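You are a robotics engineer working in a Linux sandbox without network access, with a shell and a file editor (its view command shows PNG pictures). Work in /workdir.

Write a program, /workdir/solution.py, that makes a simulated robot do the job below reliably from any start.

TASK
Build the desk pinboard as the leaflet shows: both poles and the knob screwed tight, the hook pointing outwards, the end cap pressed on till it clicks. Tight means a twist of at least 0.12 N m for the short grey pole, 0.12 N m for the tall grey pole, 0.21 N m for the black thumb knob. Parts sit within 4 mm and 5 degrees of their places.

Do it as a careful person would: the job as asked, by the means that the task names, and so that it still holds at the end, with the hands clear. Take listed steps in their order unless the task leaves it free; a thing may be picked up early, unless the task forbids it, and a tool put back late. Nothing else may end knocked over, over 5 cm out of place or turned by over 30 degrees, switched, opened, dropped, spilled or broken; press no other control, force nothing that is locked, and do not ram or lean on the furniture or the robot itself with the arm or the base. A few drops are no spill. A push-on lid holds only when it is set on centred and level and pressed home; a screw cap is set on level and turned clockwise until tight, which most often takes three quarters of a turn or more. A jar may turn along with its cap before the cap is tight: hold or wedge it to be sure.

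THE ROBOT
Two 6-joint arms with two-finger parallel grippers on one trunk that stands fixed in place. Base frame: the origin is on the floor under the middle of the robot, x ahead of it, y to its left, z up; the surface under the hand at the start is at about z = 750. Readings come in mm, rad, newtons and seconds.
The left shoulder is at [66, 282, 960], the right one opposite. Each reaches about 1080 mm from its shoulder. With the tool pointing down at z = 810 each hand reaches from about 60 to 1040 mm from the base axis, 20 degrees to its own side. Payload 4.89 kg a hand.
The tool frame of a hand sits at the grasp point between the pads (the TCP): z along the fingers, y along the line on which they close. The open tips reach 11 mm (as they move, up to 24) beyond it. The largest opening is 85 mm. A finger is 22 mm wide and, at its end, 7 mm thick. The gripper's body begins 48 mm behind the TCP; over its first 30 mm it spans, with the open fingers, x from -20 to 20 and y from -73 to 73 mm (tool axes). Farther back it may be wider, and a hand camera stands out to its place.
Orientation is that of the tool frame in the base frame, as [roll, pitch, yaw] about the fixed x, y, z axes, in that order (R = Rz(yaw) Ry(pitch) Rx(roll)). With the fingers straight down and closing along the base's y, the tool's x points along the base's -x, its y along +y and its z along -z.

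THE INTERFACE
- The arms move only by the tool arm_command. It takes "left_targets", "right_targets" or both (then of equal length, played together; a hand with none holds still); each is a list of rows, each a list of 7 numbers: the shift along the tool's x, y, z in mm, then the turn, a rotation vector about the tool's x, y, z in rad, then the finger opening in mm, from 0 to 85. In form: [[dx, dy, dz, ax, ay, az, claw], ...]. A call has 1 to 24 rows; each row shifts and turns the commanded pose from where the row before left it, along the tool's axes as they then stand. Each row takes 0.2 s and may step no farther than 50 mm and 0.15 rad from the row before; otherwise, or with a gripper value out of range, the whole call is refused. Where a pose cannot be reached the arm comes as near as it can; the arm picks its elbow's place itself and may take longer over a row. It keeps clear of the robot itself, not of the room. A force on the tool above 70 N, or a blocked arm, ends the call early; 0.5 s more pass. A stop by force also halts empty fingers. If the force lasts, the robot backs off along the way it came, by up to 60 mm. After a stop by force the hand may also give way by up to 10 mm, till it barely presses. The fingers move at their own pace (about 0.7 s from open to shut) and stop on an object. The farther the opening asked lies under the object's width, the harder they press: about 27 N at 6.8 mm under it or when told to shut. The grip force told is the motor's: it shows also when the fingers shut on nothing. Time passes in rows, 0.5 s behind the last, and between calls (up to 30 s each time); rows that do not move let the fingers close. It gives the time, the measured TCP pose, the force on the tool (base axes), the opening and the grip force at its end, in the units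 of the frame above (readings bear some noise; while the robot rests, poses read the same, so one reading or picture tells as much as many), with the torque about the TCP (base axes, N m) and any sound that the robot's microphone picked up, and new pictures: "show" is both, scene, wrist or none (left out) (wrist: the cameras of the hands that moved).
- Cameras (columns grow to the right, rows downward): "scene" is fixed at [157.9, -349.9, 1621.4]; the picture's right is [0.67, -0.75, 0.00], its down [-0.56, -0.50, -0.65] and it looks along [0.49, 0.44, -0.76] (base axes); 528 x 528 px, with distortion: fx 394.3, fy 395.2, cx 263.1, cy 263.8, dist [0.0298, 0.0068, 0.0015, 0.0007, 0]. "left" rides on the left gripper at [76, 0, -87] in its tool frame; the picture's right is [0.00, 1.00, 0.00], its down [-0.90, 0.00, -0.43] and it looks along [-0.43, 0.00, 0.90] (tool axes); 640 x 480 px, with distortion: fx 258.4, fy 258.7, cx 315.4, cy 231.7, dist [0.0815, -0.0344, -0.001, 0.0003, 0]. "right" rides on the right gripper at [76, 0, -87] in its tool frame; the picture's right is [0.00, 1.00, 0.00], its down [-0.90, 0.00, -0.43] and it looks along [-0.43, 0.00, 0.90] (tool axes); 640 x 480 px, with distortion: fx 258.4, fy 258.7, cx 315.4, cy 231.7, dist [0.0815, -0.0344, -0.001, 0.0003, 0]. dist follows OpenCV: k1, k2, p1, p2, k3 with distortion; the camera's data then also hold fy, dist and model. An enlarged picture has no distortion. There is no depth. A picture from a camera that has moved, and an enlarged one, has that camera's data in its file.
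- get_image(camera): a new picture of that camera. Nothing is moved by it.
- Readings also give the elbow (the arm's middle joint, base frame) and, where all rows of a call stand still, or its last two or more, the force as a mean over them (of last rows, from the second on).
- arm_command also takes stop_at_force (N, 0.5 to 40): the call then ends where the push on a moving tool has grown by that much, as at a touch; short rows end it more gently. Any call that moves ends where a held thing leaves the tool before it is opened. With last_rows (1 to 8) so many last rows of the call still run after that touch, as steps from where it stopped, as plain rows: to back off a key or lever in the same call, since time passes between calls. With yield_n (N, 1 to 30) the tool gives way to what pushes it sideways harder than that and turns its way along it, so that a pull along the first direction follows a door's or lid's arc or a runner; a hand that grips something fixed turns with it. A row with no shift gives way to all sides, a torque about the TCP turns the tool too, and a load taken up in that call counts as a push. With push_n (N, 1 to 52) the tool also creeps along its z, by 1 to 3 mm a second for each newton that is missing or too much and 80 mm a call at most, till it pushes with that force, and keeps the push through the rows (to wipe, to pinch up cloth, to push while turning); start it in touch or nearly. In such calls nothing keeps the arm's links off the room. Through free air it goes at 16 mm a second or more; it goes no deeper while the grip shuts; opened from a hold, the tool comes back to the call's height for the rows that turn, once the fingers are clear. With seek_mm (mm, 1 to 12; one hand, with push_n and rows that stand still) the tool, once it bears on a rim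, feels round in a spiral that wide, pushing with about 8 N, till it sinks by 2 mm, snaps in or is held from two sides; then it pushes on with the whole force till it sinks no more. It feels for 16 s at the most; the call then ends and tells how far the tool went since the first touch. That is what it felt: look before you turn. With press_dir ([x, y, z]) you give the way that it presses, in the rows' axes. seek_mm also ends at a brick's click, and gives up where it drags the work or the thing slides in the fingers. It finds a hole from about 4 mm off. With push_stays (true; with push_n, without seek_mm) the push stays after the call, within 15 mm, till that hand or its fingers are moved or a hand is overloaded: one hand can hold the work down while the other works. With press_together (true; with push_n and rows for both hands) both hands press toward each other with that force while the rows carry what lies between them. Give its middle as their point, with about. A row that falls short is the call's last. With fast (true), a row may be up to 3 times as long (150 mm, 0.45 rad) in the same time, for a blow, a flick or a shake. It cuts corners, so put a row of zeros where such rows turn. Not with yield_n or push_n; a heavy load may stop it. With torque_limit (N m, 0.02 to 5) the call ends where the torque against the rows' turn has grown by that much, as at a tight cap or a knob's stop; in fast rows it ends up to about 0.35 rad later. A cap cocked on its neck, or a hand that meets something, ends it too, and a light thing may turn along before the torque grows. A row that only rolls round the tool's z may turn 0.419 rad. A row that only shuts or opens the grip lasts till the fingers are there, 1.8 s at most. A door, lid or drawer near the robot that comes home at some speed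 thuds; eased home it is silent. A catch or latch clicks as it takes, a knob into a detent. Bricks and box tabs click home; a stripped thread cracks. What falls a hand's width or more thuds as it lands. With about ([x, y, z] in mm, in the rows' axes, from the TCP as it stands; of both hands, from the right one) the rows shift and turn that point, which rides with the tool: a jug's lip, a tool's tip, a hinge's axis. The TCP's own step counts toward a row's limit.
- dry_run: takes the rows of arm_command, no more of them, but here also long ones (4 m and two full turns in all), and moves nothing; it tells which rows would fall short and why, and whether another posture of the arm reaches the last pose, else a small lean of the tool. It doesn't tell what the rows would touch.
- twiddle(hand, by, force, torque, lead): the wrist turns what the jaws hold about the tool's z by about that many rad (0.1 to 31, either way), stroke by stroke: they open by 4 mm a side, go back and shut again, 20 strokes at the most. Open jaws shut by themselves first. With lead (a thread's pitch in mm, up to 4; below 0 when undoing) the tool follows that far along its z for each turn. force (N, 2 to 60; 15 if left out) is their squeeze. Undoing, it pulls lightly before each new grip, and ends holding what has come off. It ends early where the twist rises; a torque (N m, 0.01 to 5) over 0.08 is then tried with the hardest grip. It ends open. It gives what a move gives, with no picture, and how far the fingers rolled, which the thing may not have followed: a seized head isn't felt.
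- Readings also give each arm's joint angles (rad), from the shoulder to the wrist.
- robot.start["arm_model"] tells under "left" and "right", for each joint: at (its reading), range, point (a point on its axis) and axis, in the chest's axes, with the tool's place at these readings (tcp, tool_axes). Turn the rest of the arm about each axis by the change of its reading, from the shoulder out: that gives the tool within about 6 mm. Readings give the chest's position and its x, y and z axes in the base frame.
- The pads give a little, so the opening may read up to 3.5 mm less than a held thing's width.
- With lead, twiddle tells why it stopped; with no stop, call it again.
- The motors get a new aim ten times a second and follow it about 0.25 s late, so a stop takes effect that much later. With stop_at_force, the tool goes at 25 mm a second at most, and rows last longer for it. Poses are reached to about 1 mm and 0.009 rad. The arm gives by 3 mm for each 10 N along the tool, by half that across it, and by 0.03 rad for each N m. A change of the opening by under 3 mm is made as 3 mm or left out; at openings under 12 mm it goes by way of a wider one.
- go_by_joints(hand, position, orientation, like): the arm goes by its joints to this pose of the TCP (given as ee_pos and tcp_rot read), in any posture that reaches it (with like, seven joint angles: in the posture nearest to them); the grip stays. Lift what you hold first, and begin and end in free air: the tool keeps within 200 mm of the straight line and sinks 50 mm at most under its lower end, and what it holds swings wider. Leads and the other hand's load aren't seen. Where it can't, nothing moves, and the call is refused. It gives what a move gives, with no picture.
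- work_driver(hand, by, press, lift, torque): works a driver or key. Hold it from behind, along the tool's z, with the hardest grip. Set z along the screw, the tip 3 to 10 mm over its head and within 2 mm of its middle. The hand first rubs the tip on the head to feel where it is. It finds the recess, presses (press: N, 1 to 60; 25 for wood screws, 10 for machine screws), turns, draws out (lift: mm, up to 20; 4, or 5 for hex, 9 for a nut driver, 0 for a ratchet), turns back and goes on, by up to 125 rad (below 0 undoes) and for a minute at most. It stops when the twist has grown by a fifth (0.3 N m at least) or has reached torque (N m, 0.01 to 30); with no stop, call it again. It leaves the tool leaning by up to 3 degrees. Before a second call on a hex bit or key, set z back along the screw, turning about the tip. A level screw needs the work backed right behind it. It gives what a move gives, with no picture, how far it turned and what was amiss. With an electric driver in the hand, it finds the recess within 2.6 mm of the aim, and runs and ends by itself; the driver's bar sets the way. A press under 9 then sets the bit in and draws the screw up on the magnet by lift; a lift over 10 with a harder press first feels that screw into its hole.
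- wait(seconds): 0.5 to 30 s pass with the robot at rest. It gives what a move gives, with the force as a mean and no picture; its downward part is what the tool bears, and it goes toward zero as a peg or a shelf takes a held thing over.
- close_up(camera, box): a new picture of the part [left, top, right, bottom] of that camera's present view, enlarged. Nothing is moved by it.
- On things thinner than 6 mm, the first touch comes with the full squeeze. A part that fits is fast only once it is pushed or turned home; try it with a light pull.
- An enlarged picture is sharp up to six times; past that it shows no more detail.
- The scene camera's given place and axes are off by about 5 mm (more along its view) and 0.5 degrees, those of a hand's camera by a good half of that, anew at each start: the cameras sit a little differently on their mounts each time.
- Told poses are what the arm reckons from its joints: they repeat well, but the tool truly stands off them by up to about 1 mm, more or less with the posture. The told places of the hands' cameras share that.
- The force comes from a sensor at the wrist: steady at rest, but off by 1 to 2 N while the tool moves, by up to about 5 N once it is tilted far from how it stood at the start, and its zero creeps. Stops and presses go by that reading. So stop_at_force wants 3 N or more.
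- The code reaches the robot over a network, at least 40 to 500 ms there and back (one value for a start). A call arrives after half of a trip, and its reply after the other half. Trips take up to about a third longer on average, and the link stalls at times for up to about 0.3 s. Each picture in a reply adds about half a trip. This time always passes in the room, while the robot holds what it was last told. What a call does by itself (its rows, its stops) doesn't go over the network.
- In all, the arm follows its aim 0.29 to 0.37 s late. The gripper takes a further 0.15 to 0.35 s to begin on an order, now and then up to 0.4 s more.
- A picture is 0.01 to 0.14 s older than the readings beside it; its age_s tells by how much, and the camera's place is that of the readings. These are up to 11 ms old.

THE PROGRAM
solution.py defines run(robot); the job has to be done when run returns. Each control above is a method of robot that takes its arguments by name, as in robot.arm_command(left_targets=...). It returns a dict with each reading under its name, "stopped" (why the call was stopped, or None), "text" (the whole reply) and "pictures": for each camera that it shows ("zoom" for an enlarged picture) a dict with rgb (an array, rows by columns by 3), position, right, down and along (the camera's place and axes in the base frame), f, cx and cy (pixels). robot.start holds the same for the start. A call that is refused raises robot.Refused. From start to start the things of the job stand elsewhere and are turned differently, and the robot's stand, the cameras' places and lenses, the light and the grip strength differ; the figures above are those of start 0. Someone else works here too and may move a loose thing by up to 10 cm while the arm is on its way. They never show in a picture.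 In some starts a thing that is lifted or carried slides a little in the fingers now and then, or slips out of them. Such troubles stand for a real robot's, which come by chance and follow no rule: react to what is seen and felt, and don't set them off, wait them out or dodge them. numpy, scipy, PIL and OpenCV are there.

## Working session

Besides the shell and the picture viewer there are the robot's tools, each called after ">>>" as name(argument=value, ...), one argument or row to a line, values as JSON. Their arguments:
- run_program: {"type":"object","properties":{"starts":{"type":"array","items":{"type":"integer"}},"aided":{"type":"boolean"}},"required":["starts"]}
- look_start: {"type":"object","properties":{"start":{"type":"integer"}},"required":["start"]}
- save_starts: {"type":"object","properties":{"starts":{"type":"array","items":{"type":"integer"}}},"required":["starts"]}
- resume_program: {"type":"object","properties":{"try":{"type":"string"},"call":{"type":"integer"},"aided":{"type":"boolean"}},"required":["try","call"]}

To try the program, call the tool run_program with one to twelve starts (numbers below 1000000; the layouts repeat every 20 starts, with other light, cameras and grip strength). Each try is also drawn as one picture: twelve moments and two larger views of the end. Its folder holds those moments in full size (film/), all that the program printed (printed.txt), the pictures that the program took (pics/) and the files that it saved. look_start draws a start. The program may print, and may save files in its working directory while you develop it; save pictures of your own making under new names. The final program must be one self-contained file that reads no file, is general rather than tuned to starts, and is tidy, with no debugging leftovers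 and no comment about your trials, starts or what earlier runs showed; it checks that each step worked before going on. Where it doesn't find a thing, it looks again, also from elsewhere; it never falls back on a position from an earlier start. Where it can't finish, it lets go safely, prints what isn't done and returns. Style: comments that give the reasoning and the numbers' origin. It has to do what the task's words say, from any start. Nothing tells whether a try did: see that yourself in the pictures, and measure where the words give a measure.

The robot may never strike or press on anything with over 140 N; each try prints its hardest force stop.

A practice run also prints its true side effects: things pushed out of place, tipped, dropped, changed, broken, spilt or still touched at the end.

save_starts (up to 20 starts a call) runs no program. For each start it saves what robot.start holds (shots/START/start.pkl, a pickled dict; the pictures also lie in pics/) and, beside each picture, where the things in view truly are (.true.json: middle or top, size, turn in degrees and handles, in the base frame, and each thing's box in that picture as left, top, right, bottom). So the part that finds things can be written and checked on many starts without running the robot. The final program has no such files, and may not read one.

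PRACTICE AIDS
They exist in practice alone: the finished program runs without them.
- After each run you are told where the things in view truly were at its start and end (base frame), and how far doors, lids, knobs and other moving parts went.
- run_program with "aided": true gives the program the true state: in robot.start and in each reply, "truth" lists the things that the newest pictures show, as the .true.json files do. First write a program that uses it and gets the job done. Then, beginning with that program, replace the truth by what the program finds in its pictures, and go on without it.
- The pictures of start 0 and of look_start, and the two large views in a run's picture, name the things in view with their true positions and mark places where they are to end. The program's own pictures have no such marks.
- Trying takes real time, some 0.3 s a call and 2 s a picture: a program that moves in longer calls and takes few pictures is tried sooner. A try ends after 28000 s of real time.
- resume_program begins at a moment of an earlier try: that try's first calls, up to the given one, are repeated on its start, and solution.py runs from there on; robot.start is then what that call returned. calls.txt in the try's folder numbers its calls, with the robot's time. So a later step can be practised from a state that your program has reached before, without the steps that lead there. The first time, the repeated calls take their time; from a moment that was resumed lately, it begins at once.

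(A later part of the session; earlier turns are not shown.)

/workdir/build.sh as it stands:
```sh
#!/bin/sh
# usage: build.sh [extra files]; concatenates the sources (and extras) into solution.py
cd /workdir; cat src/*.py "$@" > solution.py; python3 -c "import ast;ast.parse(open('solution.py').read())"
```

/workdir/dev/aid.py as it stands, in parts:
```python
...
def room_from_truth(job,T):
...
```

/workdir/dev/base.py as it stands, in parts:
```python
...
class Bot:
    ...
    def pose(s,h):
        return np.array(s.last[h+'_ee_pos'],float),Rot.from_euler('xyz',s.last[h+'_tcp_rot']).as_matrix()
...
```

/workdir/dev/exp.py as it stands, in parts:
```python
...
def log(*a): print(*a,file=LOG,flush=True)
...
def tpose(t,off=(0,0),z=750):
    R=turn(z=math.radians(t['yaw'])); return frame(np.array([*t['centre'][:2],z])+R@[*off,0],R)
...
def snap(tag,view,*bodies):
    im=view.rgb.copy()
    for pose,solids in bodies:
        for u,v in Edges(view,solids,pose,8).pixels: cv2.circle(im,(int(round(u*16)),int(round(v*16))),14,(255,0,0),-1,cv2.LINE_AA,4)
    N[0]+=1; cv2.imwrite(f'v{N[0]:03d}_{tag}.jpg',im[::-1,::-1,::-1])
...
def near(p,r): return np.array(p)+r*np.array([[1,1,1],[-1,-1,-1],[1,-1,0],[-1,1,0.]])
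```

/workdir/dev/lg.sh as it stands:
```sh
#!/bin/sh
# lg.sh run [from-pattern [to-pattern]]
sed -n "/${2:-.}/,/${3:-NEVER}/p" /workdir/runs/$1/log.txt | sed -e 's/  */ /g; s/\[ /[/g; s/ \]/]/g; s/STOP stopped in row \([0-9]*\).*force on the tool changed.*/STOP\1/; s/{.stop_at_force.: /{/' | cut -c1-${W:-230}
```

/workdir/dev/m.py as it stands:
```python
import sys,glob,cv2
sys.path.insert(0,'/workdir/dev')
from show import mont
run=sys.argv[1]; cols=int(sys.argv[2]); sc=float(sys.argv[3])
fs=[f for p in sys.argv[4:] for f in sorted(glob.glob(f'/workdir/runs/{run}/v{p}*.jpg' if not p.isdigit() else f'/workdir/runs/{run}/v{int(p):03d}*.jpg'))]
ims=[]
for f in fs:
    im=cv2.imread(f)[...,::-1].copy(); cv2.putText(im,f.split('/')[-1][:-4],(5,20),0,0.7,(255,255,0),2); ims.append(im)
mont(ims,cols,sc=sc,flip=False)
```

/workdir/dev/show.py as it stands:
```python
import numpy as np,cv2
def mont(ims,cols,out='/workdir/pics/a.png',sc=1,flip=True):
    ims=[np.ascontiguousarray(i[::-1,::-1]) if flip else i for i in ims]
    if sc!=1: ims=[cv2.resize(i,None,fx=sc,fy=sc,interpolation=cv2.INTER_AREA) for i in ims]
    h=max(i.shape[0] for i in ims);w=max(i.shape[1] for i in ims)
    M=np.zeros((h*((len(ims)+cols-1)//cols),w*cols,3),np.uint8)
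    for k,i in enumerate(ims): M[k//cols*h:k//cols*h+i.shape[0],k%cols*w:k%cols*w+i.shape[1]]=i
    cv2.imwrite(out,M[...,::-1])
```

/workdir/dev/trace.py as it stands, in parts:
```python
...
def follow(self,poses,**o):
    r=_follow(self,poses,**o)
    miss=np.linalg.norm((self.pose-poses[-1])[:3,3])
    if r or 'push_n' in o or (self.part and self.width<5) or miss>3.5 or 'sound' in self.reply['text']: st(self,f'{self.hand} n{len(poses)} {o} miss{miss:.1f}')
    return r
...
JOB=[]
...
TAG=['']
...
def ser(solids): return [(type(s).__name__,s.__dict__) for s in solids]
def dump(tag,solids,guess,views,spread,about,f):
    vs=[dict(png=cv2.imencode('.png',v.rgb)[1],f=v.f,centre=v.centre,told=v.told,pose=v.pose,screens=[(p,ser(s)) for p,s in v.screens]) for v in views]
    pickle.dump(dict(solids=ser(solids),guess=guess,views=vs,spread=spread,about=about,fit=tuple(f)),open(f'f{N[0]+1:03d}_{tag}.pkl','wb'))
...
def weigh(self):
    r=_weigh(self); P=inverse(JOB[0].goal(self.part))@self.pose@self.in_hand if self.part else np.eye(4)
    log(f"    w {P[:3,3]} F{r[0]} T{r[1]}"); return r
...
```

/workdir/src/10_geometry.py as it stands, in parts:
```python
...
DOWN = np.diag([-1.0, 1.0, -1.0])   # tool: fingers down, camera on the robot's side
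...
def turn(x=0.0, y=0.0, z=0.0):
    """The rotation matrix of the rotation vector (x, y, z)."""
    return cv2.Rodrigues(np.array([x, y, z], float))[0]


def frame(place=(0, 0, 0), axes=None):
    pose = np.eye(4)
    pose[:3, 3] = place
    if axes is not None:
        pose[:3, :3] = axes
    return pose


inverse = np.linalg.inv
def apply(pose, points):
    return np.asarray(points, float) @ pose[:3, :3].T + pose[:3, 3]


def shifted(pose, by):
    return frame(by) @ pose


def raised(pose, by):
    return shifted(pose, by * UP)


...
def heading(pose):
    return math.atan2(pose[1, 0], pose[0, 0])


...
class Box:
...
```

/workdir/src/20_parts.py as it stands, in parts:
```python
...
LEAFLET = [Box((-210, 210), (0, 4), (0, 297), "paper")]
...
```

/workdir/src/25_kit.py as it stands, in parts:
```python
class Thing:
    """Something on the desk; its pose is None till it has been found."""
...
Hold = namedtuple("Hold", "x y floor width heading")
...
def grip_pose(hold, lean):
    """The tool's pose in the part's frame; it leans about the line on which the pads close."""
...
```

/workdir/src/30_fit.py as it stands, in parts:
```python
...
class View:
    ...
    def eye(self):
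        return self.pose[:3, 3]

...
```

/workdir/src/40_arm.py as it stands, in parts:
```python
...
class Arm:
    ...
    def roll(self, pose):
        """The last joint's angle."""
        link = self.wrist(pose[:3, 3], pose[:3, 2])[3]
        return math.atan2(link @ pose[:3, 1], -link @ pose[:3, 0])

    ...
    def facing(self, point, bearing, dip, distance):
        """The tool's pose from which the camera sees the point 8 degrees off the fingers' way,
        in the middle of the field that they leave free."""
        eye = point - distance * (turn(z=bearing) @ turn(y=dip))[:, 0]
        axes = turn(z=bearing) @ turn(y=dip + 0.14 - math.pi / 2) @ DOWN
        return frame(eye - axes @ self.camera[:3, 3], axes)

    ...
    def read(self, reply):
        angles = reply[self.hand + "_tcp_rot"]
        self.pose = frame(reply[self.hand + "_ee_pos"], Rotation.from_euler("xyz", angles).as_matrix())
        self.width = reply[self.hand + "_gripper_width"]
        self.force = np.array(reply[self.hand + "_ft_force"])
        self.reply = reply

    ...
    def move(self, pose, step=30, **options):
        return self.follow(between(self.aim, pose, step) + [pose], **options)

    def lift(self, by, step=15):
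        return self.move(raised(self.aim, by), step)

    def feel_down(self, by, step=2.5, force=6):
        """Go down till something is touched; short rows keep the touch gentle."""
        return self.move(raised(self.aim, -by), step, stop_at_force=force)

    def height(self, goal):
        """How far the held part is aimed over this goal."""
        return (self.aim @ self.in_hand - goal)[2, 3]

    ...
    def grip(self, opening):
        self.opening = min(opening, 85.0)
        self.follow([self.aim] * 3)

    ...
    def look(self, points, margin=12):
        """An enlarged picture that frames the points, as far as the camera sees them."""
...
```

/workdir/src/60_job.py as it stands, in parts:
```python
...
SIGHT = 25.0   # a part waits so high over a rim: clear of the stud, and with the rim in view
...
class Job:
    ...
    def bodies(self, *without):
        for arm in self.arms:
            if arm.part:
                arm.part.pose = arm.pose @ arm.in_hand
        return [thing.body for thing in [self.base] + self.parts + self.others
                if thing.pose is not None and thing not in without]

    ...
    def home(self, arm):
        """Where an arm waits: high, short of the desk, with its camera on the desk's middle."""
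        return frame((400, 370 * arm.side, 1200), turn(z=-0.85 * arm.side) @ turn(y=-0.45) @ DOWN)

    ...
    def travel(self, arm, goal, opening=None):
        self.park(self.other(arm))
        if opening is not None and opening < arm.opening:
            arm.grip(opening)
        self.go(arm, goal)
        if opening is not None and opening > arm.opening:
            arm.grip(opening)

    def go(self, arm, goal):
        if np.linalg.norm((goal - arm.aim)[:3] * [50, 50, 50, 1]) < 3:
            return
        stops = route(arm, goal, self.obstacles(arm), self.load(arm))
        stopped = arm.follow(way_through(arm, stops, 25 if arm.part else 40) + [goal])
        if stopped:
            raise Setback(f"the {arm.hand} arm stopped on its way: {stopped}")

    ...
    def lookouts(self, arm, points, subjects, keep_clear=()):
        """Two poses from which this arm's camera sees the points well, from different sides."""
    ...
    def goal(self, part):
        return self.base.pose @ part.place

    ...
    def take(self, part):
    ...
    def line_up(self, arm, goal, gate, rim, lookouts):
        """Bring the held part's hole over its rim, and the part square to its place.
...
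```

```bash
cd /workdir; cat > dev/e5.py <<'E'

class R:
    def __init__(s,robot):
        s.r=robot; s.start=dict(robot.start)
        s.start['arm_model']={'left':{'point':[[66,282,0]]},'right':{'point':[[66,-282,0]]}}
        s.start['pictures']={h:robot.get_image(camera=h)['pictures'][h] for h in('left','right')}
        s.start['chest position']=[0,0,960]
    def __getattr__(s,n): return getattr(s.r,n)
def run(robot):
    job=Job(R(robot)); JOB.append(job); L,W=job.arms
    L.mount=frame([-3.13,4.31,0.05],turn(*np.radians([-0.04,0.06,-0.1]))); W.mount=frame([1.24,-1.56,3.04],turn(*np.radians([.17,-.01,.03])))
    job.base.pose=tpose(dict(centre=[659,45],yaw=-89),(0,23.3))
    for p in job.parts[:3]: p.pose=job.goal(p); job.built.append(p)
    job.walls=[(np.eye(4),[Box((0,2000),(-2000,2000),(600,750))])]
    t=Thing('l',LEAFLET); t.pose=tpose(dict(centre=[843,-152],yaw=-91),(0,-66))@frame(axes=turn(x=-.24)); job.others.append(t)
    part=job.parts[3]; goal=job.goal(part); L.part=part; L.opening=0; L.touching=True
    L.in_hand=inverse(L.pose)@goal@frame((-.08,-.57,211.3),turn(*np.radians([.02,.13,.32])))
    gate=part.gates[0]; rim=apply(raised(goal,gate.height),gate.point)
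    los=[W.pose, W.facing(rim+[0,0,13],math.radians(105),0.5,260)]
    def sight(): job.sight(L,rim,los); log('   RING',(inverse(goal)@L.pose@L.in_hand)@[135,0,0,1])
    X,Y=goal[:3,0],goal[:3,1]
    L.lift(-19,3); L.weigh(); sight(); c=L.aim
    for name,d in (('+y',Y),('-y',-Y),('+x',X),('-x',-X)):
        log(name)
        for s in (2.5,3.5,4.5,5.5,6.5,7.5):
            L.follow([shifted(c,s*d)]); f=L.weigh()
        L.move(c,2)
    sight()
    job.line_up(L,goal,gate,rim,los)
    L.lift(189-L.height(goal),1); L.weigh(); sight()
    for k in range(5):
        L.follow([raised(L.aim,-1)]); L.weigh(); sight()
E
./build.sh dev/exp.py dev/trace.py dev/e5.py
```

```text
(no output)
```

>>> resume_program(
  try="019_start9",
  call=183,
)

```text
start 9: the program ran to its end; ended at 786 s after 148 calls; force stops 0; side effects: pb panel is still touched; picture: runs/020_start9/film.png
truly, at the start (base frame, mm): pinboard base middle [659.0, 45.0, 765.0], turned -89.0 degrees; pen ledge middle [517.0, 31.0, 760.0], turned -90.0 degrees; pink felt panel middle [817.0, 330.0, 816.0], turned -99.0 degrees; headset hook middle [713.0, 322.0, 761.0], turned -106.0 degrees; purple spacer middle [688.0, -183.0, 772.0], turned 112.0 degrees; small maple shelf middle [556.0, 386.0, 761.0], turned 83.0 degrees; teal pen cup middle [628.0, 499.0, 781.0], turned 46.0 degrees; short grey pole middle [701.0, -290.0, 828.0], turned -93.0 degrees; tall grey pole middle [698.0, -354.0, 857.0], turned -93.0 degrees; cream end cap middle [488.0, -193.0, 760.0], turned 104.0 degrees; black thumb knob middle [501.0, -397.0, 760.0], turned 160.0 degrees; pole block middle [700.0, -322.0, 768.0], turned -93.0 degrees; yellow card pack middle [700.0, -485.0, 760.0],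 turned -6.0 degrees; pinboard leaflet middle [843.0, -152.0, 895.0], turned -91.0 degrees; board wiper middle [560.0, -485.0, 760.0], turned 4.0 degrees; panel rest middle [817.0, 330.0, 764.0], turned -99.0 degrees
truly, at the end (base frame, mm): pinboard base middle [659.0, 45.0, 765.0], turned -88.0 degrees; pen ledge middle [656.0, 45.0, 774.0], turned -88.0 degrees; pink felt panel middle [682.0, 46.0, 1011.0], turned 92.0 degrees; headset hook middle [713.0, 322.0, 761.0], turned -106.0 degrees; purple spacer middle [688.0, -183.0, 772.0], turned 112.0 degrees; small maple shelf middle [556.0, 386.0, 761.0], turned 83.0 degrees; teal pen cup middle [628.0, 499.0, 781.0], turned 46.0 degrees; short grey pole middle [678.0, 180.0, 840.0], turned -105.0 degrees; tall grey pole middle [685.0, -89.0, 869.0], turned -84.0 degrees; cream end cap middle [488.0, -193.0, 760.0], turned 104.0 degrees; black thumb knob middle [501.0, -397.0, 760.0], turned 160.0 degrees; pinboard leaflet middle [843.0, -152.0, 895.0], turned -91.0 degrees; pole block middle [700.0, -322.0, 768.0], turned -93.0 degrees; yellow card pack middle [700.0, -485.0, 760.0], turned -6.0 degrees
truly, parts that move: brown kit box lid flap turns from 90 (shut) to 0 (open) degrees: 0 at the start, 0 to 0 on the way, 0 at the end
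```

```bash
cd /workdir; W=200 dev/lg.sh 020_start9 | grep -v "fit v"
```

```text
 w [0.33 -0.28 192.8] F[-0.6 0.8 -1.4] T[-0.19 -0.09 0.01]
 SIGHT rel [0.52 -0.77 192.11] r[-0.06 0.16 0.29]
 RING [135.51 -0.09 191.72 1.]
+y
 w [0.15 1.44 191.81] F[-0.5 1.2 -1.8] T[-0.26 -0.07 -0.01]
 w [0.28 2.74 192.01] F[-0.4 1. -1.6] T[-0.23 -0.06 0.]
 w [0.28 2.74 192.01] F[-0.8 1. -1.6] T[-0.23 -0.12 0.]
 w [0.12 3.54 191.61] F[-1.7 0.6 -1.1] T[-0.23 0.08 -0.12]
 w [0.23 4.28 191.86] F[-3.4 0.6 -1.4] T[-0.23 0.28 -0.27]
 w [0.13 4.71 192.26] F[-3.8 0.9 -0.3] T[-0.29 0.3 -0.27]
-y
 w [0.69 -3.06 191.61] F[-0.3 0.8 -1.6] T[-0.2 -0.04 -0.01]
 w [0.56 -4.61 191.91] F[-0.2 1. -1.9] T[-0.22 -0.03 -0.01]
 w [-0.05 -5.34 191.51] F[-0.2 1. -1.3] T[-0.21 -0.05 0.01]
 w [0.1 -5.8 192.11] F[1.5 1.1 -2.] T[-0.16 -0.13 0.11]
 w [0.41 -6.88 191.91] F[2.2 1.7 -0.8] T[-0.13 -0.22 0.18]
 w [0.39 -7.36 191.72] F[2.6 2.2 -0.5] T[-0.24 -0.31 0.21]
+x
 w [3.23 -0.66 192.01] F[-0.3 0.9 -1.9] T[-0.19 -0.04 0.01]
 w [4.02 -1.42 191.41] F[0. 1.3 -1.9] T[-0.25 0.01 0.]
 w [4.74 -0.33 192.01] F[-0.2 1.1 -1.6] T[-0.24 -0.02 -0.01]
 w [5.43 -0.95 191.71] F[0.1 1.3 -1.6] T[-0.27 0.02 -0.01]
 w [5.97 -0.72 192.36] F[-0.6 2.9 -1.1] T[-0.09 -0.04 -0.03]
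 w [6.44 -0.84 192.67] F[-1.2 4.3 -0.3] T[-0.01 0.02 -0.06]
-x
 w [-1.78 -1.28 191.61] F[0. 0.6 -1.4] T[-0.17 0. 0.]
 w [-3.08 -1.15 192.01] F[-0.5 0.9 -1.9] T[-0.22 -0.09 0.]
 w [-4.27 -0.93 191.81] F[0. 0.8 -1.6] T[-0.19 -0.01 0.]
 w [-4.27 -0.93 191.81] F[0. 0.8 -1.6] T[-0.19 -0.02 0.]
 w [-5.78 -1.31 191.31] F[0. 0.6 -1.2] T[-0.18 -0.01 -0.01]
 w [-6.21 -1.17 191.46] F[-0.5 -1.6 -2.] T[-0.38 -0.06 -0.03]
 SIGHT rel [0.46 -0.3 191.91] r[0.31 -0.22 0.48]
 RING [135.45 0.82 192.44 1.]
 SIGHT rel [0.43 -0.51 191.64] r[0.23 -0.21 0.47]
 SIGHT rel [0.91 -0.25 192.2] r[0.31 -0.25 0.46]
 SIGHT rel [1.23 -0.58 192.15] r[0.23 -0.34 0.2]
 w [0.02 -0.15 189.54] F[-0.6 1. -1.4] T[-0.22 -0.08 0.]
 SIGHT rel [-0.28 -0.22 188.11] r[-0.19 -0.03 0.09]
 RING [134.72 -0.01 188.18 1.]
 w [-0.18 -0.33 187.21] F[-0.5 0.9 -1.4] T[-0.21 -0.06 0.01]
 SIGHT rel [-0.32 0.06 187.71] r[-0.17 -0.16 -0.01]
 RING [134.68 0.03 188.08 1.]
 w [-0.83 -0.63 186.31] F[0. 0.8 -1.4] T[-0.2 -0.01 0.01]
 SIGHT rel [-0.55 -0.36 187.33] r[-0.04 -0.31 -0.04]
 RING [134.45 -0.47 188.07 1.]
 w [-0.14 0.03 186.33] F[-0.3 0.5 -1.5] T[-0.15 -0.04 0.01]
 SIGHT rel [-0.32 -0.15 185.85] r[-0.05 -0.29 -0.02]
 RING [134.68 -0.19 186.53 1.]
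 w [-0.21 0.05 185.05] F[-0.3 1.1 -1.5] T[-0.26 -0.07 0.02]
 SIGHT rel [0.5 0.01 184.83] r[-0.05 -0.68 0.04]
 RING [135.49 0.1 186.43 1.]
 w [0.51 0.11 184.43] F[-0.3 0.8 -0.5] T[-0.19 -0.1 0.01]
 SIGHT rel [1.06 0.05 184.2] r[-0.09 -1.01 -0.02]
 RING [136.04 0.01 186.58 1.]
```

```bash
cd /workdir
cat > dev/e6.py <<'E'

def run(robot):
    job=Job(robot); JOB.append(job); L,W=job.arms
    T={t['name']:t for t in robot.start['truth']}
    for a in job.arms:
        a.move(frame((620,250*a.side,1200),DOWN),48); T.update({t['name']:t for t in robot.get_image(camera=a.hand)['truth']}); a.move(job.home(a),48)
    room_from_truth(job,T)
    part=job.parts[3]; P=part.pose
    if P[1,0]<0: P=part.pose=P@part.spins[1]   # +x to the left
    ring=apply(P,(-135,0,111))
    def rd(tag):
        L.weigh=lambda:None
        L.read(robot.wait(seconds=1.0)); log(tag,'w',L.width,'g',L.reply['left_gripper_force'],L.force,L.reply['left_ft_torque'])
        snap(tag,W.look(near(apply(P,(-135,0,111)),16),2))
    def at(hold):
        g=grip_pose(hold,0); c=[P@s@g for s in (np.eye(4),)]+[P@g@frame(axes=turn(z=math.pi))]
        return min(c,key=lambda G:abs(L.roll(G)))
    job.go(W,W.facing(ring,heading(P),0.6,330))
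    G=at(Hold(0,0,88,12,0)); job.go(L,raised(G,50)); L.grip(30); L.move(G,10); rd('free')
    for o in (11.8,11.5,11,10.5,10,8,0):
        L.grip(o); rd(f'felt{o}'); L.grip(20)
    L.grip(0); L.grip(11.5); rd('shut_then11.5'); L.grip(20)
    G=at(Hold(0,0,116,12,0)); L.move(G,10); L.grip(0); rd('frame'); L.grip(45); L.lift(30)
    G=at(Hold(135,0,103,25,0)); L.move(raised(G,30)); L.move(G,10)
    for o in (24.5,24,23,0):
        L.grip(o); rd(f'ring{o}'); L.grip(35)
    L.lift(40)
E
python3 - <<'E'
s=open('/workdir/dev/aid.py').read()
open('/workdir/dev/aidlib.py','w').write(s[:s.index('def run(')])
E
./build.sh dev/exp.py dev/trace.py dev/aidlib.py dev/e6.py
```

```text
(no output)
```

>>> run_program(
  starts=[9],
  aided=true,
)

```text
start 9: the program ran to its end; ended at 131 s after 70 calls; force stops 0; side effects: none; picture: runs/021_start9/film.png
truly, at the start (base frame, mm): pinboard base middle [659.0, 45.0, 765.0], turned -89.0 degrees; pen ledge middle [517.0, 31.0, 760.0], turned -90.0 degrees; pink felt panel middle [817.0, 330.0, 816.0], turned -99.0 degrees; headset hook middle [713.0, 322.0, 761.0], turned -106.0 degrees; purple spacer middle [688.0, -183.0, 772.0], turned 112.0 degrees; small maple shelf middle [556.0, 386.0, 761.0], turned 83.0 degrees; teal pen cup middle [628.0, 499.0, 781.0], turned 46.0 degrees; short grey pole middle [701.0, -290.0, 828.0], turned -93.0 degrees; tall grey pole middle [698.0, -354.0, 857.0], turned -93.0 degrees; cream end cap middle [488.0, -193.0, 760.0], turned 104.0 degrees; black thumb knob middle [501.0, -397.0, 760.0], turned 160.0 degrees; pole block middle [700.0, -322.0, 768.0], turned -93.0 degrees; yellow card pack middle [700.0, -485.0, 760.0], turned -6.0 degrees; pinboard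 leaflet middle [843.0, -152.0, 895.0], turned -91.0 degrees; board wiper middle [560.0, -485.0, 760.0], turned 4.0 degrees; panel rest middle [817.0, 330.0, 764.0], turned -99.0 degrees
truly, at the end (base frame, mm): pinboard base middle [659.0, 45.0, 765.0], turned -89.0 degrees; pen ledge middle [517.0, 31.0, 760.0], turned -90.0 degrees; pink felt panel middle [817.0, 330.0, 816.0], turned -99.0 degrees; headset hook middle [713.0, 322.0, 761.0], turned -106.0 degrees; purple spacer middle [688.0, -183.0, 772.0], turned 112.0 degrees; small maple shelf middle [556.0, 386.0, 761.0], turned 83.0 degrees; teal pen cup middle [628.0, 499.0, 781.0], turned 46.0 degrees; short grey pole middle [701.0, -290.0, 828.0], turned -93.0 degrees; tall grey pole middle [698.0, -354.0, 857.0], turned -93.0 degrees; cream end cap middle [488.0, -193.0, 760.0], turned 104.0 degrees; black thumb knob middle [501.0, -397.0, 760.0], turned 160.0 degrees; panel rest middle [817.0, 330.0, 764.0], turned -99.0 degrees; pinboard leaflet middle [843.0, -152.0, 895.0], turned -91.0 degrees
truly, parts that move: brown kit box lid flap turns from 90 (shut) to 0 (open) degrees: 0 at the start, 0 to 0 on the way, 0 at the end
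```

```bash
cd /workdir; W=200 dev/lg.sh 021_start9;  python3 dev/m.py 021_start9 5 0.4 '*'
```

```text
free w 30.0 g 0.1 [-0.2 0.2 0.2] [-0.02, -0.01, 0.01]
felt11.8 w 12.0 g 0.1 [-0.4 0. 0.1] [-0.01, -0.06, 0.0]
felt11.5 w 11.5 g 1.5 [-0.4 -0.2 0.2] [0.02, -0.06, 0.01]
felt11 w 11.3 g 2.6 [-0.3 0. 0.4] [0.0, -0.02, 0.0]
felt10.5 w 11.3 g 2.5 [-0.2 -0.1 0.1] [0.01, -0.03, 0.0]
felt10 w 10.8 g 3.3 [-0.4 -0.2 0.2] [0.01, -0.05, 0.0]
felt8 w 9.6 g 14.5 [-0.4 -0.1 0.2] [0.02, -0.04, -0.01]
 [shut] t72 p[816.8 329.8 868.3] F[-0.2 -0.1 0.4] T[0. -0.04 -0.01] w9.1 
felt0 w 9.1 g 32.7 [-0.2 0. 0.3] [-0.01, -0.04, 0.0]
 [shut] t79 p[816.9 329.8 868.4] F[0. 0. 0.5] T[-0.01 -0.01 0.] w9.1 
shut_then11.5 w 11.5 g 0.9 [-0.2 -0.2 0.4] [-0.01, -0.05, 0.0]
 [shut] t90 p[816.8 329.9 895.6] F[-0.1 -0.3 0.] T[0.07 0. -0.02] w9.1 
frame w 9.1 g 32.9 [0.1 0. 0.] [0.01, 0.03, -0.02]
 [left n6 {} miss39.8] t99 p[833.4 423.9 915.8] F[-0.1 0.2 -0.2] T[-0.02 0. -0.02] w45.6 STOP stopped in row 6 (left hand): the arm was blocked (forearm on something out ['the left forearm leant on so
 [left n7 {} miss35.9] t101 p[837.2 434.6 904.3] F[-0.3 0.9 -0.3] T[-0.11 -0.04 0.] w45.6 STOP stopped in row 6 (left hand): the arm was blocked (forearm on something out ['the left forearm leant on s
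ring24.5 w 24.5 g 0.1 [-0.5 0. -0.1] [0.01, -0.07, 0.0]
ring24 w 23.5 g 0.1 [-0.4 0.1 -0.1] [0.0, -0.04, -0.01]
ring23 w 23.5 g 0.1 [-0.5 0.1 -0.2] [0.0, -0.07, 0.0]
 [shut] t124 p[838.5 434.4 903.] F[-0.3 0. -0.3] T[0.01 -0.04 0.] w0.0 ['hardest press of base, trunk or arm so far: 99 N', 'stops so far: 2']
ring0 w 0.0 g 26.7 [-0.3 -0.1 -0.4] [0.02, -0.05, -0.01]
```

View /workdir/pics/a.png

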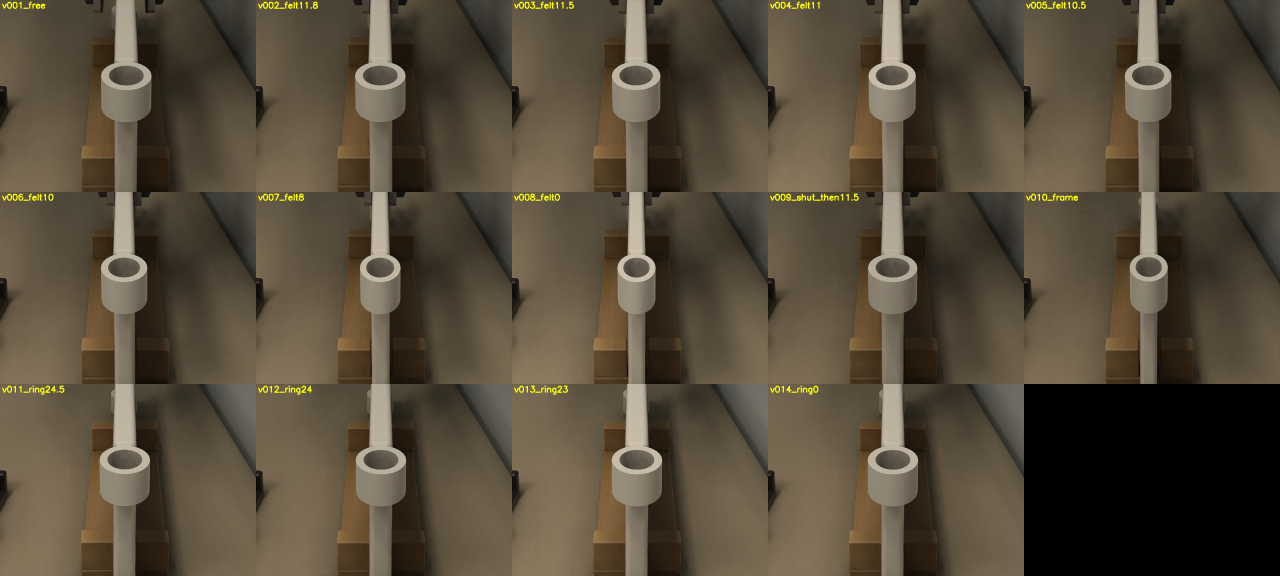

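```bash
cd /workdir; python3 - <<'E'
s=open('dev/e6.py').read()
i=s.index("    G=at(Hold(0,0,88")
s=s[:i].replace("near(apply(P,(-135,0,111)),16)","near(apply(P,(-135,0,70)),70)")+'''
    G=at(Hold(-135,0,103,25,0)); job.go(L,raised(G,50)); L.grip(45); L.move(G,10); rd('free')
    for o in (24.5,24,23.5,23,22,21,20,0):
        L.grip(o); rd(f'ring{o}'); L.grip(35)
    L.lift(40)
    G=at(Hold(0,0,88,12,0)); job.go(L,raised(G,50)); L.grip(30); L.move(G,10)
    for o in (11,11.3,11.5,11.7):
        L.grip(o); rd(f'felt{o}'); L.lift(10,2); rd('lifted'); robot.wait(seconds=10); rd('after10'); L.lift(-10,2); L.grip(20)
'''
open('dev/e6.py','w').write(s)
E
./build.sh dev/exp.py dev/trace.py dev/aidlib.py dev/e6.py
```

```text
(no output)
```

>>> run_program(
  starts=[9],
  aided=true,
)

```text
start 9: the program ran to its end; ended at 204 s after 92 calls; force stops 0; side effects: none; picture: runs/022_start9/film.png
truly, at the start (base frame, mm): pinboard base middle [659.0, 45.0, 765.0], turned -89.0 degrees; pen ledge middle [517.0, 31.0, 760.0], turned -90.0 degrees; pink felt panel middle [817.0, 330.0, 816.0], turned -99.0 degrees; headset hook middle [713.0, 322.0, 761.0], turned -106.0 degrees; purple spacer middle [688.0, -183.0, 772.0], turned 112.0 degrees; small maple shelf middle [556.0, 386.0, 761.0], turned 83.0 degrees; teal pen cup middle [628.0, 499.0, 781.0], turned 46.0 degrees; short grey pole middle [701.0, -290.0, 828.0], turned -93.0 degrees; tall grey pole middle [698.0, -354.0, 857.0], turned -93.0 degrees; cream end cap middle [488.0, -193.0, 760.0], turned 104.0 degrees; black thumb knob middle [501.0, -397.0, 760.0], turned 160.0 degrees; pole block middle [700.0, -322.0, 768.0], turned -93.0 degrees; yellow card pack middle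 [700.0, -485.0, 760.0], turned -6.0 degrees; pinboard leaflet middle [843.0, -152.0, 895.0], turned -91.0 degrees; board wiper middle [560.0, -485.0, 760.0], turned 4.0 degrees; panel rest middle [817.0, 330.0, 764.0], turned -99.0 degrees
truly, at the end (base frame, mm): pinboard base middle [659.0, 45.0, 765.0], turned -89.0 degrees; pen ledge middle [517.0, 31.0, 760.0], turned -90.0 degrees; pink felt panel middle [817.0, 329.0, 816.0], turned -99.0 degrees; headset hook middle [713.0, 322.0, 761.0], turned -106.0 degrees; purple spacer middle [688.0, -183.0, 772.0], turned 112.0 degrees; small maple shelf middle [556.0, 386.0, 761.0], turned 83.0 degrees; teal pen cup middle [628.0, 499.0, 781.0], turned 46.0 degrees; short grey pole middle [701.0, -290.0, 828.0], turned -93.0 degrees; tall grey pole middle [698.0, -354.0, 857.0], turned -93.0 degrees; cream end cap middle [488.0, -193.0, 760.0], turned 104.0 degrees; black thumb knob middle [501.0, -397.0, 760.0], turned 160.0 degrees; panel rest middle [818.0, 331.0, 764.0], turned -99.0 degrees; pinboard leaflet middle [843.0, -152.0, 895.0], turned -91.0 degrees
truly, parts that move: brown kit box lid flap turns from 90 (shut) to 0 (open) degrees: 0 at the start, 0 to 0 on the way, 0 at the end
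```

```bash
cd /workdir; W=200 dev/lg.sh 022_start9;  python3 dev/m.py 022_start9 4 0.5 1 4 7 9 10 11 12 15 17 18 20 21
```

```text
free w 45.1 g 0.1 [0.1 0.5 0.1] [-0.06, 0.0, 0.02]
ring24.5 w 24.5 g 0.3 [0.3 0.3 0.1] [-0.05, 0.03, 0.01]
ring24 w 24.0 g 1.4 [0.3 0.4 0.6] [-0.06, 0.03, 0.02]
ring23.5 w 22.8 g 3.2 [0.1 0.3 0.7] [-0.03, 0.0, 0.01]
ring23 w 23.3 g 2.1 [0.1 0.3 0.7] [-0.05, 0.0, 0.02]
 [left n3 {} miss0.2] t58 p[795.8 196.9 883.4] F[-0.3 0. -0.1] T[0.01 -0.03 0.] w31.7 STOP stopped in row 3 (left hand): the held thing left the tool; the commanded p 
ring22 w 22.3 g 4.5 [-0.3 -0.1 0.] [0.04, -0.03, -0.01]
ring21 w 22.1 g 4.6 [-0.2 -0.3 0.2] [0.05, -0.04, 0.0]
ring20 w 21.6 g 5.3 [-0.3 -0.2 0.4] [0.01, -0.05, -0.02]
 [shut] t79 p[795.5 196.8 884.] F[-0.6 -1.5 0.9] T[0. -0.02 0.] w18.7 
ring0 w 18.7 g 32.6 [-0.7 -1.2 0.8] [0.04, -0.04, 0.01]
felt11 w 11.5 g 0.9 [0.3 0.3 -0.2] [-0.03, 0.03, -0.04]
lifted w 11.5 g 1.1 [0. -0.1 -2.3] [0.01, 0.01, -0.01]
after10 w 11.5 g 1.2 [-0.1 -0.1 -2.] [0.02, 0.0, -0.01]
felt11.3 w 11.5 g 1.2 [0.3 0.1 0.2] [0.01, 0.03, 0.02]
lifted w 11.5 g 0.8 [-0.2 0.5 -0.8] [-0.06, -0.04, -0.02]
after10 w 11.5 g 1.3 [-0.2 0.5 -0.8] [-0.08, -0.04, -0.01]
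felt11.5 w 12.0 g 0.2 [-0.3 0. 0.] [0.02, -0.06, 0.01]
lifted w 12.0 g 0.7 [0.4 0.1 0.] [-0.01, 0.04, 0.0]
after10 w 12.0 g 0.1 [0.6 0.1 -0.1] [-0.01, 0.07, 0.0]
felt11.7 w 12.0 g 0.1 [0. 0.4 -0.3] [-0.05, 0.0, 0.02]
lifted w 12.0 g 0.1 [0.1 0.3 -0.5] [-0.03, 0.01, -0.01]
after10 w 12.0 g 0.0 [0.2 0.4 -0.6] [-0.05, 0.03, 0.0]
```

View /workdir/pics/a.png

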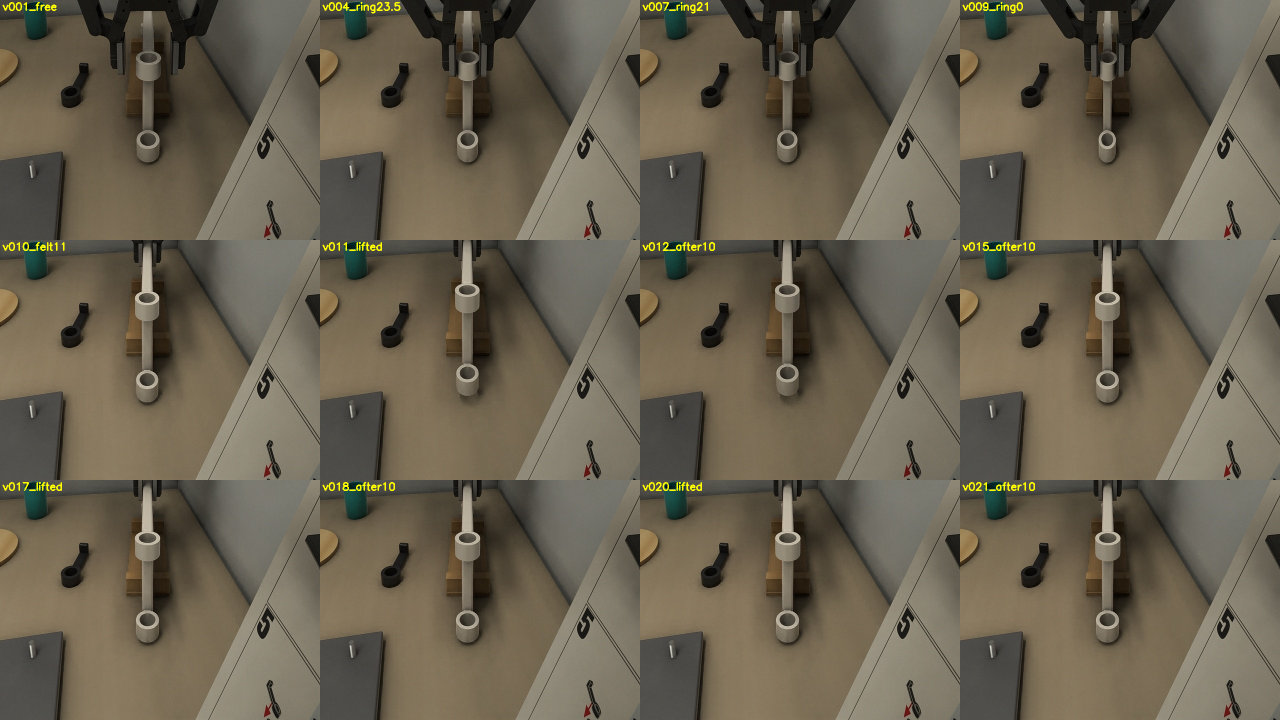

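```bash
cd /workdir
cat >> dev/trace.py <<'E'

def checkpoint(job,tag):
    t=job.robot.wait(seconds=0.5)['t']
    S=dict(t=t,base=job.base.pose,parts={p.name:p.pose for p in job.parts},built=[p.name for p in job.built],
        others=[(o.name,o.pose,ser(o.solids)) for o in job.others],walls=[(p,ser(s)) for p,s in job.walls],
        arms=[dict(aim=a.aim,opening=a.opening,mount=a.mount,camera=a.camera,touching=a.touching,in_hand=a.in_hand,part=a.part and a.part.name) for a in job.arms])
    pickle.dump(S,open(f'state_{tag.replace(" ","")}.pkl','wb'))
E
cat > dev/res.py <<'E'

class R:
    def __init__(s,robot):
        s.r=robot; s.start=dict(robot.start)
        s.start['arm_model']={'left':{'point':[[66,282,0]]},'right':{'point':[[66,-282,0]]}}
        s.start['pictures']={h:robot.get_image(camera=h)['pictures'][h] for h in('left','right')}
        s.start['chest position']=[0,0,960]
    def __getattr__(s,n): return getattr(s.r,n)
def unser(L):
    out=[]
    for n,d in L:
        o=object.__new__(globals()[n]); o.__dict__.update(d); out.append(o)
    return out
def restore(robot):
    import base64; S=pickle.loads(base64.b64decode(STATE))
    job=Job(R(robot)); JOB.append(job); P={p.name:p for p in job.parts}
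    job.base.pose=S['base']
    for n,p in S['parts'].items(): P[n].pose=p
    job.built=[P[n] for n in S['built']]; job.others=[]
    for n,p,s in S['others']: t=Thing(n,unser(s)); t.pose=p; job.others.append(t)
    job.walls=[(p,unser(s)) for p,s in S['walls']]
    for a,d in zip(job.arms,S['arms']):
        a.__dict__.update(d); a.part=P.get(d['part'])
    return job
E
cat > dev/mkres.py <<'E'
import sys,pickle,base64
run,tag=sys.argv[1:3]; b=open(f'/workdir/runs/{run}/state_{tag}.pkl','rb').read(); t=pickle.loads(b)['t']
open('/workdir/dev/_state.py','w').write(f'\nSTATE={base64.b64encode(b)!r}\n')
C=[l.split() for l in open(f'/workdir/runs/{run}/calls.txt')]
print('call',min((c for c in C if c[-1]=='wait'),key=lambda c:abs(float(c[1])-t)),t)
E
sed -n 148,166p runs/019_start9/calls.txt | tr '\n' ';'; W=150 dev/lg.sh 019_start9 "===== tall" "===== panel" | tail -4
```

```text
148 459.6 s twiddle;149 513.4 s twiddle;150 515.5 s arm_command;151 517.6 s arm_command;152 519.7 s arm_command;153 520.2 s close_up;154 524.4 s arm_command;155 528.4 s arm_command;156 531.3 s arm_command;157 537.7 s arm_command;158 539.8 s arm_command;159 540.3 s close_up;160 542.2 s arm_command;161 545.3 s arm_command;162 547.6 s arm_command;163 549.9 s arm_command;164 556.1 s arm_command;165 558.6 s arm_command;166 562.6 s arm_command; [right n5 {6} miss7.2] t395 p[686.3 -88.8 956.3] F[-2.1 -2.1 1.] T[-0.07 0.07 0.01] w16.1 rel [0.6 -0.42 5.25] r[-0.48 0.28 104.92] STOP3
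 [screwed] t513 p[685. -89.3 952.2] F[0.2 0.8 0.4] T[-0.12 0.03 0.] w24.7 STOP the twist at the wrist rose to the torque asked for ['fingers rolled: 7
 fit v54 tallpole_fit_on [685.05 -89.42 768.2] r[-0.07 0.03 16.] sup 0.73 n434 shift [0.39 0.16 0.2] r[-0.08 0.02 0.]
===== panel
```

```bash
cd /workdir; cat > dev/e7.py <<'E'

def run(robot):
    job=Job(R(robot)); JOB.append(job); L,W=job.arms
    L.mount=frame([-3.13,4.31,0.05],turn(*np.radians([-0.04,0.06,-0.1]))); W.mount=frame([1.24,-1.56,3.04],turn(*np.radians([.17,-.01,.03])))
    T={n:dict(centre=c,yaw=y) for n,c,y in [('pinboard base',[659,45],-88.4),('pen ledge',[517,31],-90),('pink felt panel',[817,330],-99),('headset hook',[713,322],-106),('purple spacer',[688,-183],112),('small maple shelf',[556,386],83),('teal pen cup',[628,499],46),('short grey pole',[0,0],0),('tall grey pole',[0,0],0),('cream end cap',[488,-193],0),('black thumb knob',[501,-397],0),('pole block',[700,-322],-93),('pinboard leaflet',[843,-152],-91),('board wiper',[560,-485],4)]}
    room_from_truth(job,T)
    for p in job.parts[:3]: p.pose=job.goal(p); job.built.append(p)
    W.opening=W.width
    checkpoint(job,'poles')
    part=job.parts[3]; part.holds=[h._replace(x=-55) for h in part.holds]; TAG[0]='panel'
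    arm=job.take(part); grip=inverse(arm.in_hand); goal=job.goal(part); gate=part.gates[0]
    job.travel(arm,raised(goal@grip,gate.height+SIGHT)); arm.touching=True
    rim=apply(raised(goal,gate.height),gate.point)
    los=job.lookouts(W,rim + np.array(list(product((-9, 9), (-9, 9), (2, SIGHT)))),[part],arm.bodies(goal@grip))
    job.line_up(arm,goal,gate,rim,los)
    arm.feel_down(arm.height(goal)-188); job.line_up(arm,goal,gate,rim,los)
    arm.lift(186.5-arm.height(goal)); arm.weigh()
    checkpoint(job,'onrim')
    def sight(): job.sight(L,rim,los); P=inverse(goal)@L.pose@L.in_hand; log('   RING',(P@[135,0,0,1])[:3],(P@[-135,0,0,1])[:3],L.width)
    o=10.2
    for k in range(12):
        arm.grip(o); arm.weigh(); log('open',o,arm.width,arm.reply['left_gripper_force'])
        if arm.width>11.15: break
        arm.grip(0); o+=0.1
    sight()
    for k in range(3):
        for j in range(2): arm.follow([raised(arm.aim,-1.5)]); arm.weigh()
        sight()
    for k in range(2):
        arm.lift(-12,1.5); arm.weigh(); sight()
E
./build.sh dev/exp.py dev/trace.py dev/aidlib.py dev/res.py dev/e7.py
```

```text
(no output)
```

>>> resume_program(
  try="019_start9",
  call=155,
)

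```text
start 9: the program crashed; ended at 604 s after 42 calls; force stops 0; side effects: pb panel is still touched; picture: runs/023_start9/film.png
truly, at the start (base frame, mm): pinboard base middle [659.0, 45.0, 765.0], turned -89.0 degrees; pen ledge middle [517.0, 31.0, 760.0], turned -90.0 degrees; pink felt panel middle [817.0, 330.0, 816.0], turned -99.0 degrees; headset hook middle [713.0, 322.0, 761.0], turned -106.0 degrees; purple spacer middle [688.0, -183.0, 772.0], turned 112.0 degrees; small maple shelf middle [556.0, 386.0, 761.0], turned 83.0 degrees; teal pen cup middle [628.0, 499.0, 781.0], turned 46.0 degrees; short grey pole middle [701.0, -290.0, 828.0], turned -93.0 degrees; tall grey pole middle [698.0, -354.0, 857.0], turned -93.0 degrees; cream end cap middle [488.0, -193.0, 760.0], turned 104.0 degrees; black thumb knob middle [501.0, -397.0, 760.0], turned 160.0 degrees; pole block middle [700.0, -322.0, 768.0], turned -93.0 degrees; yellow card pack middle [700.0, -485.0, 760.0], turned -6.0 degrees; pinboard leaflet middle [843.0, -152.0, 895.0], turned -91.0 degrees; board wiper middle [560.0, -485.0, 760.0], turned 4.0 degrees; panel rest middle [817.0, 330.0, 764.0], turned -99.0 degrees
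truly, at the end (base frame, mm): pinboard base middle [659.0, 45.0, 765.0], turned -88.0 degrees; pen ledge middle [656.0, 45.0, 774.0], turned -88.0 degrees; pink felt panel middle [682.0, 54.0, 992.0], turned 92.0 degrees; headset hook middle [713.0, 322.0, 761.0], turned -106.0 degrees; purple spacer middle [688.0, -183.0, 772.0], turned 112.0 degrees; small maple shelf middle [556.0, 386.0, 761.0], turned 83.0 degrees; teal pen cup middle [628.0, 499.0, 781.0], turned 46.0 degrees; short grey pole middle [678.0, 180.0, 840.0], turned -105.0 degrees; tall grey pole middle [685.0, -89.0, 869.0], turned -84.0 degrees; cream end cap middle [488.0, -193.0, 760.0], turned 104.0 degrees; black thumb knob middle [501.0, -397.0, 760.0], turned 160.0 degrees; pinboard leaflet middle [843.0, -152.0, 895.0], turned -91.0 degrees; panel rest middle [817.0, 330.0, 764.0], turned -99.0 degrees; pole block middle [700.0, -322.0, 768.0], turned -93.0 degrees
truly, parts that move: brown kit box lid flap turns from 90 (shut) to 0 (open) degrees: 0 at the start, 0 to 0 on the way, 0 at the end
Traceback (most recent call last):
  File "solution.py", line 1359, in run
    sight()
    ~~~~~^^
  File "solution.py", line 1353, in sight
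    def sight(): job.sight(L,rim,los); P=inverse(goal)@L.pose@L.in_hand; log('   RING',(P@[135,0,0,1])[:3],(P@[-135,0,0,1])[:3],L.width)
                 ~~~~~~~~~^^^^^^^^^^^
  File "solution.py", line 1265, in g
    t=time.process_time(); r=f(self,*a,**k); dt=time.process_time()-t
                             ~^^^^^^^^^^^^^
  File "solution.py", line 1018, in sight
    raise Setback(f"the {part.name} is not seen in the fingers")
<run_path>.Setback: the panel is not seen in the fingers
```

```bash
cd /workdir; W=170 dev/lg.sh 023_start9 | grep -v see_board; ls runs/023_start9/v* | tail -4;  python3 dev/m.py 023_start9 2 0.8 $(ls runs/023_start9/v* | tail -4 | sed 's/.*\/v\([0-9]*\)_.*/\1/')
```

```text
 choose panel: left Hold(x=-55, y=0, floor=88, width=12, heading=0) lean 0 roll -1.24 (0.7s)
 fit v1 panel_loose [816.45 330.75 756.13] r[-0.04 0.05 81.17] sup 0.86 n100 shift [-0.55 0.75 0.13] r[-0.06 0.02 0.17]
 [shut] t547 p[808.7 276.7 868.7] F[-0.1 1.4 0.1] T[-0.07 -0.02 0.01] w9.1 
 lookouts right [array([-220.4 , 59.06, 124.65]), array([-59.06, -220.4 , 124.65])] (0.6s)
 fit v6 panel_sight [682.91 46.13 979.96] r[0.23 0.04 -88.68] sup 0.86 n1127 shift [0.18 0.2 -0.34] r[0.06 0.05 0.36]
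 SIGHT rel [-0.46 0.63 211.96] r[0.12 0.17 -0.28]
 fit v14 panel_sight [683.75 45.86 955.62] r[0.22 0.04 -88.7] sup 0.84 n1255 shift [0.02 0.66 0.25] r[0. -0.01 0.02]
 SIGHT rel [-0.17 1.46 187.62] r[0.12 0.16 -0.3]
 w [-0.09 0.26 186.72] F[0.6 1. -0.7] T[-0.26 -0.12 0.15]
 w [0.7 0.06 186.72] F[0.2 0.1 0.2] T[-0.1 0.01 0.04]
open 10.2 11.3 3.9
 fit v22 panel_sight [682.33 48.9 949.14] r[0.54 -0.6 -88.55] sup 0.23 n1262 shift [4.36 -1.6 5.78] r[-0.67 -0.21 -0.32]
runs/023_start9/v022_panel_sight.jpg
runs/023_start9/v023_panel_sight.jpg
runs/023_start9/v024_panel_sight.jpg
runs/023_start9/v025_panel_sight.jpg
```

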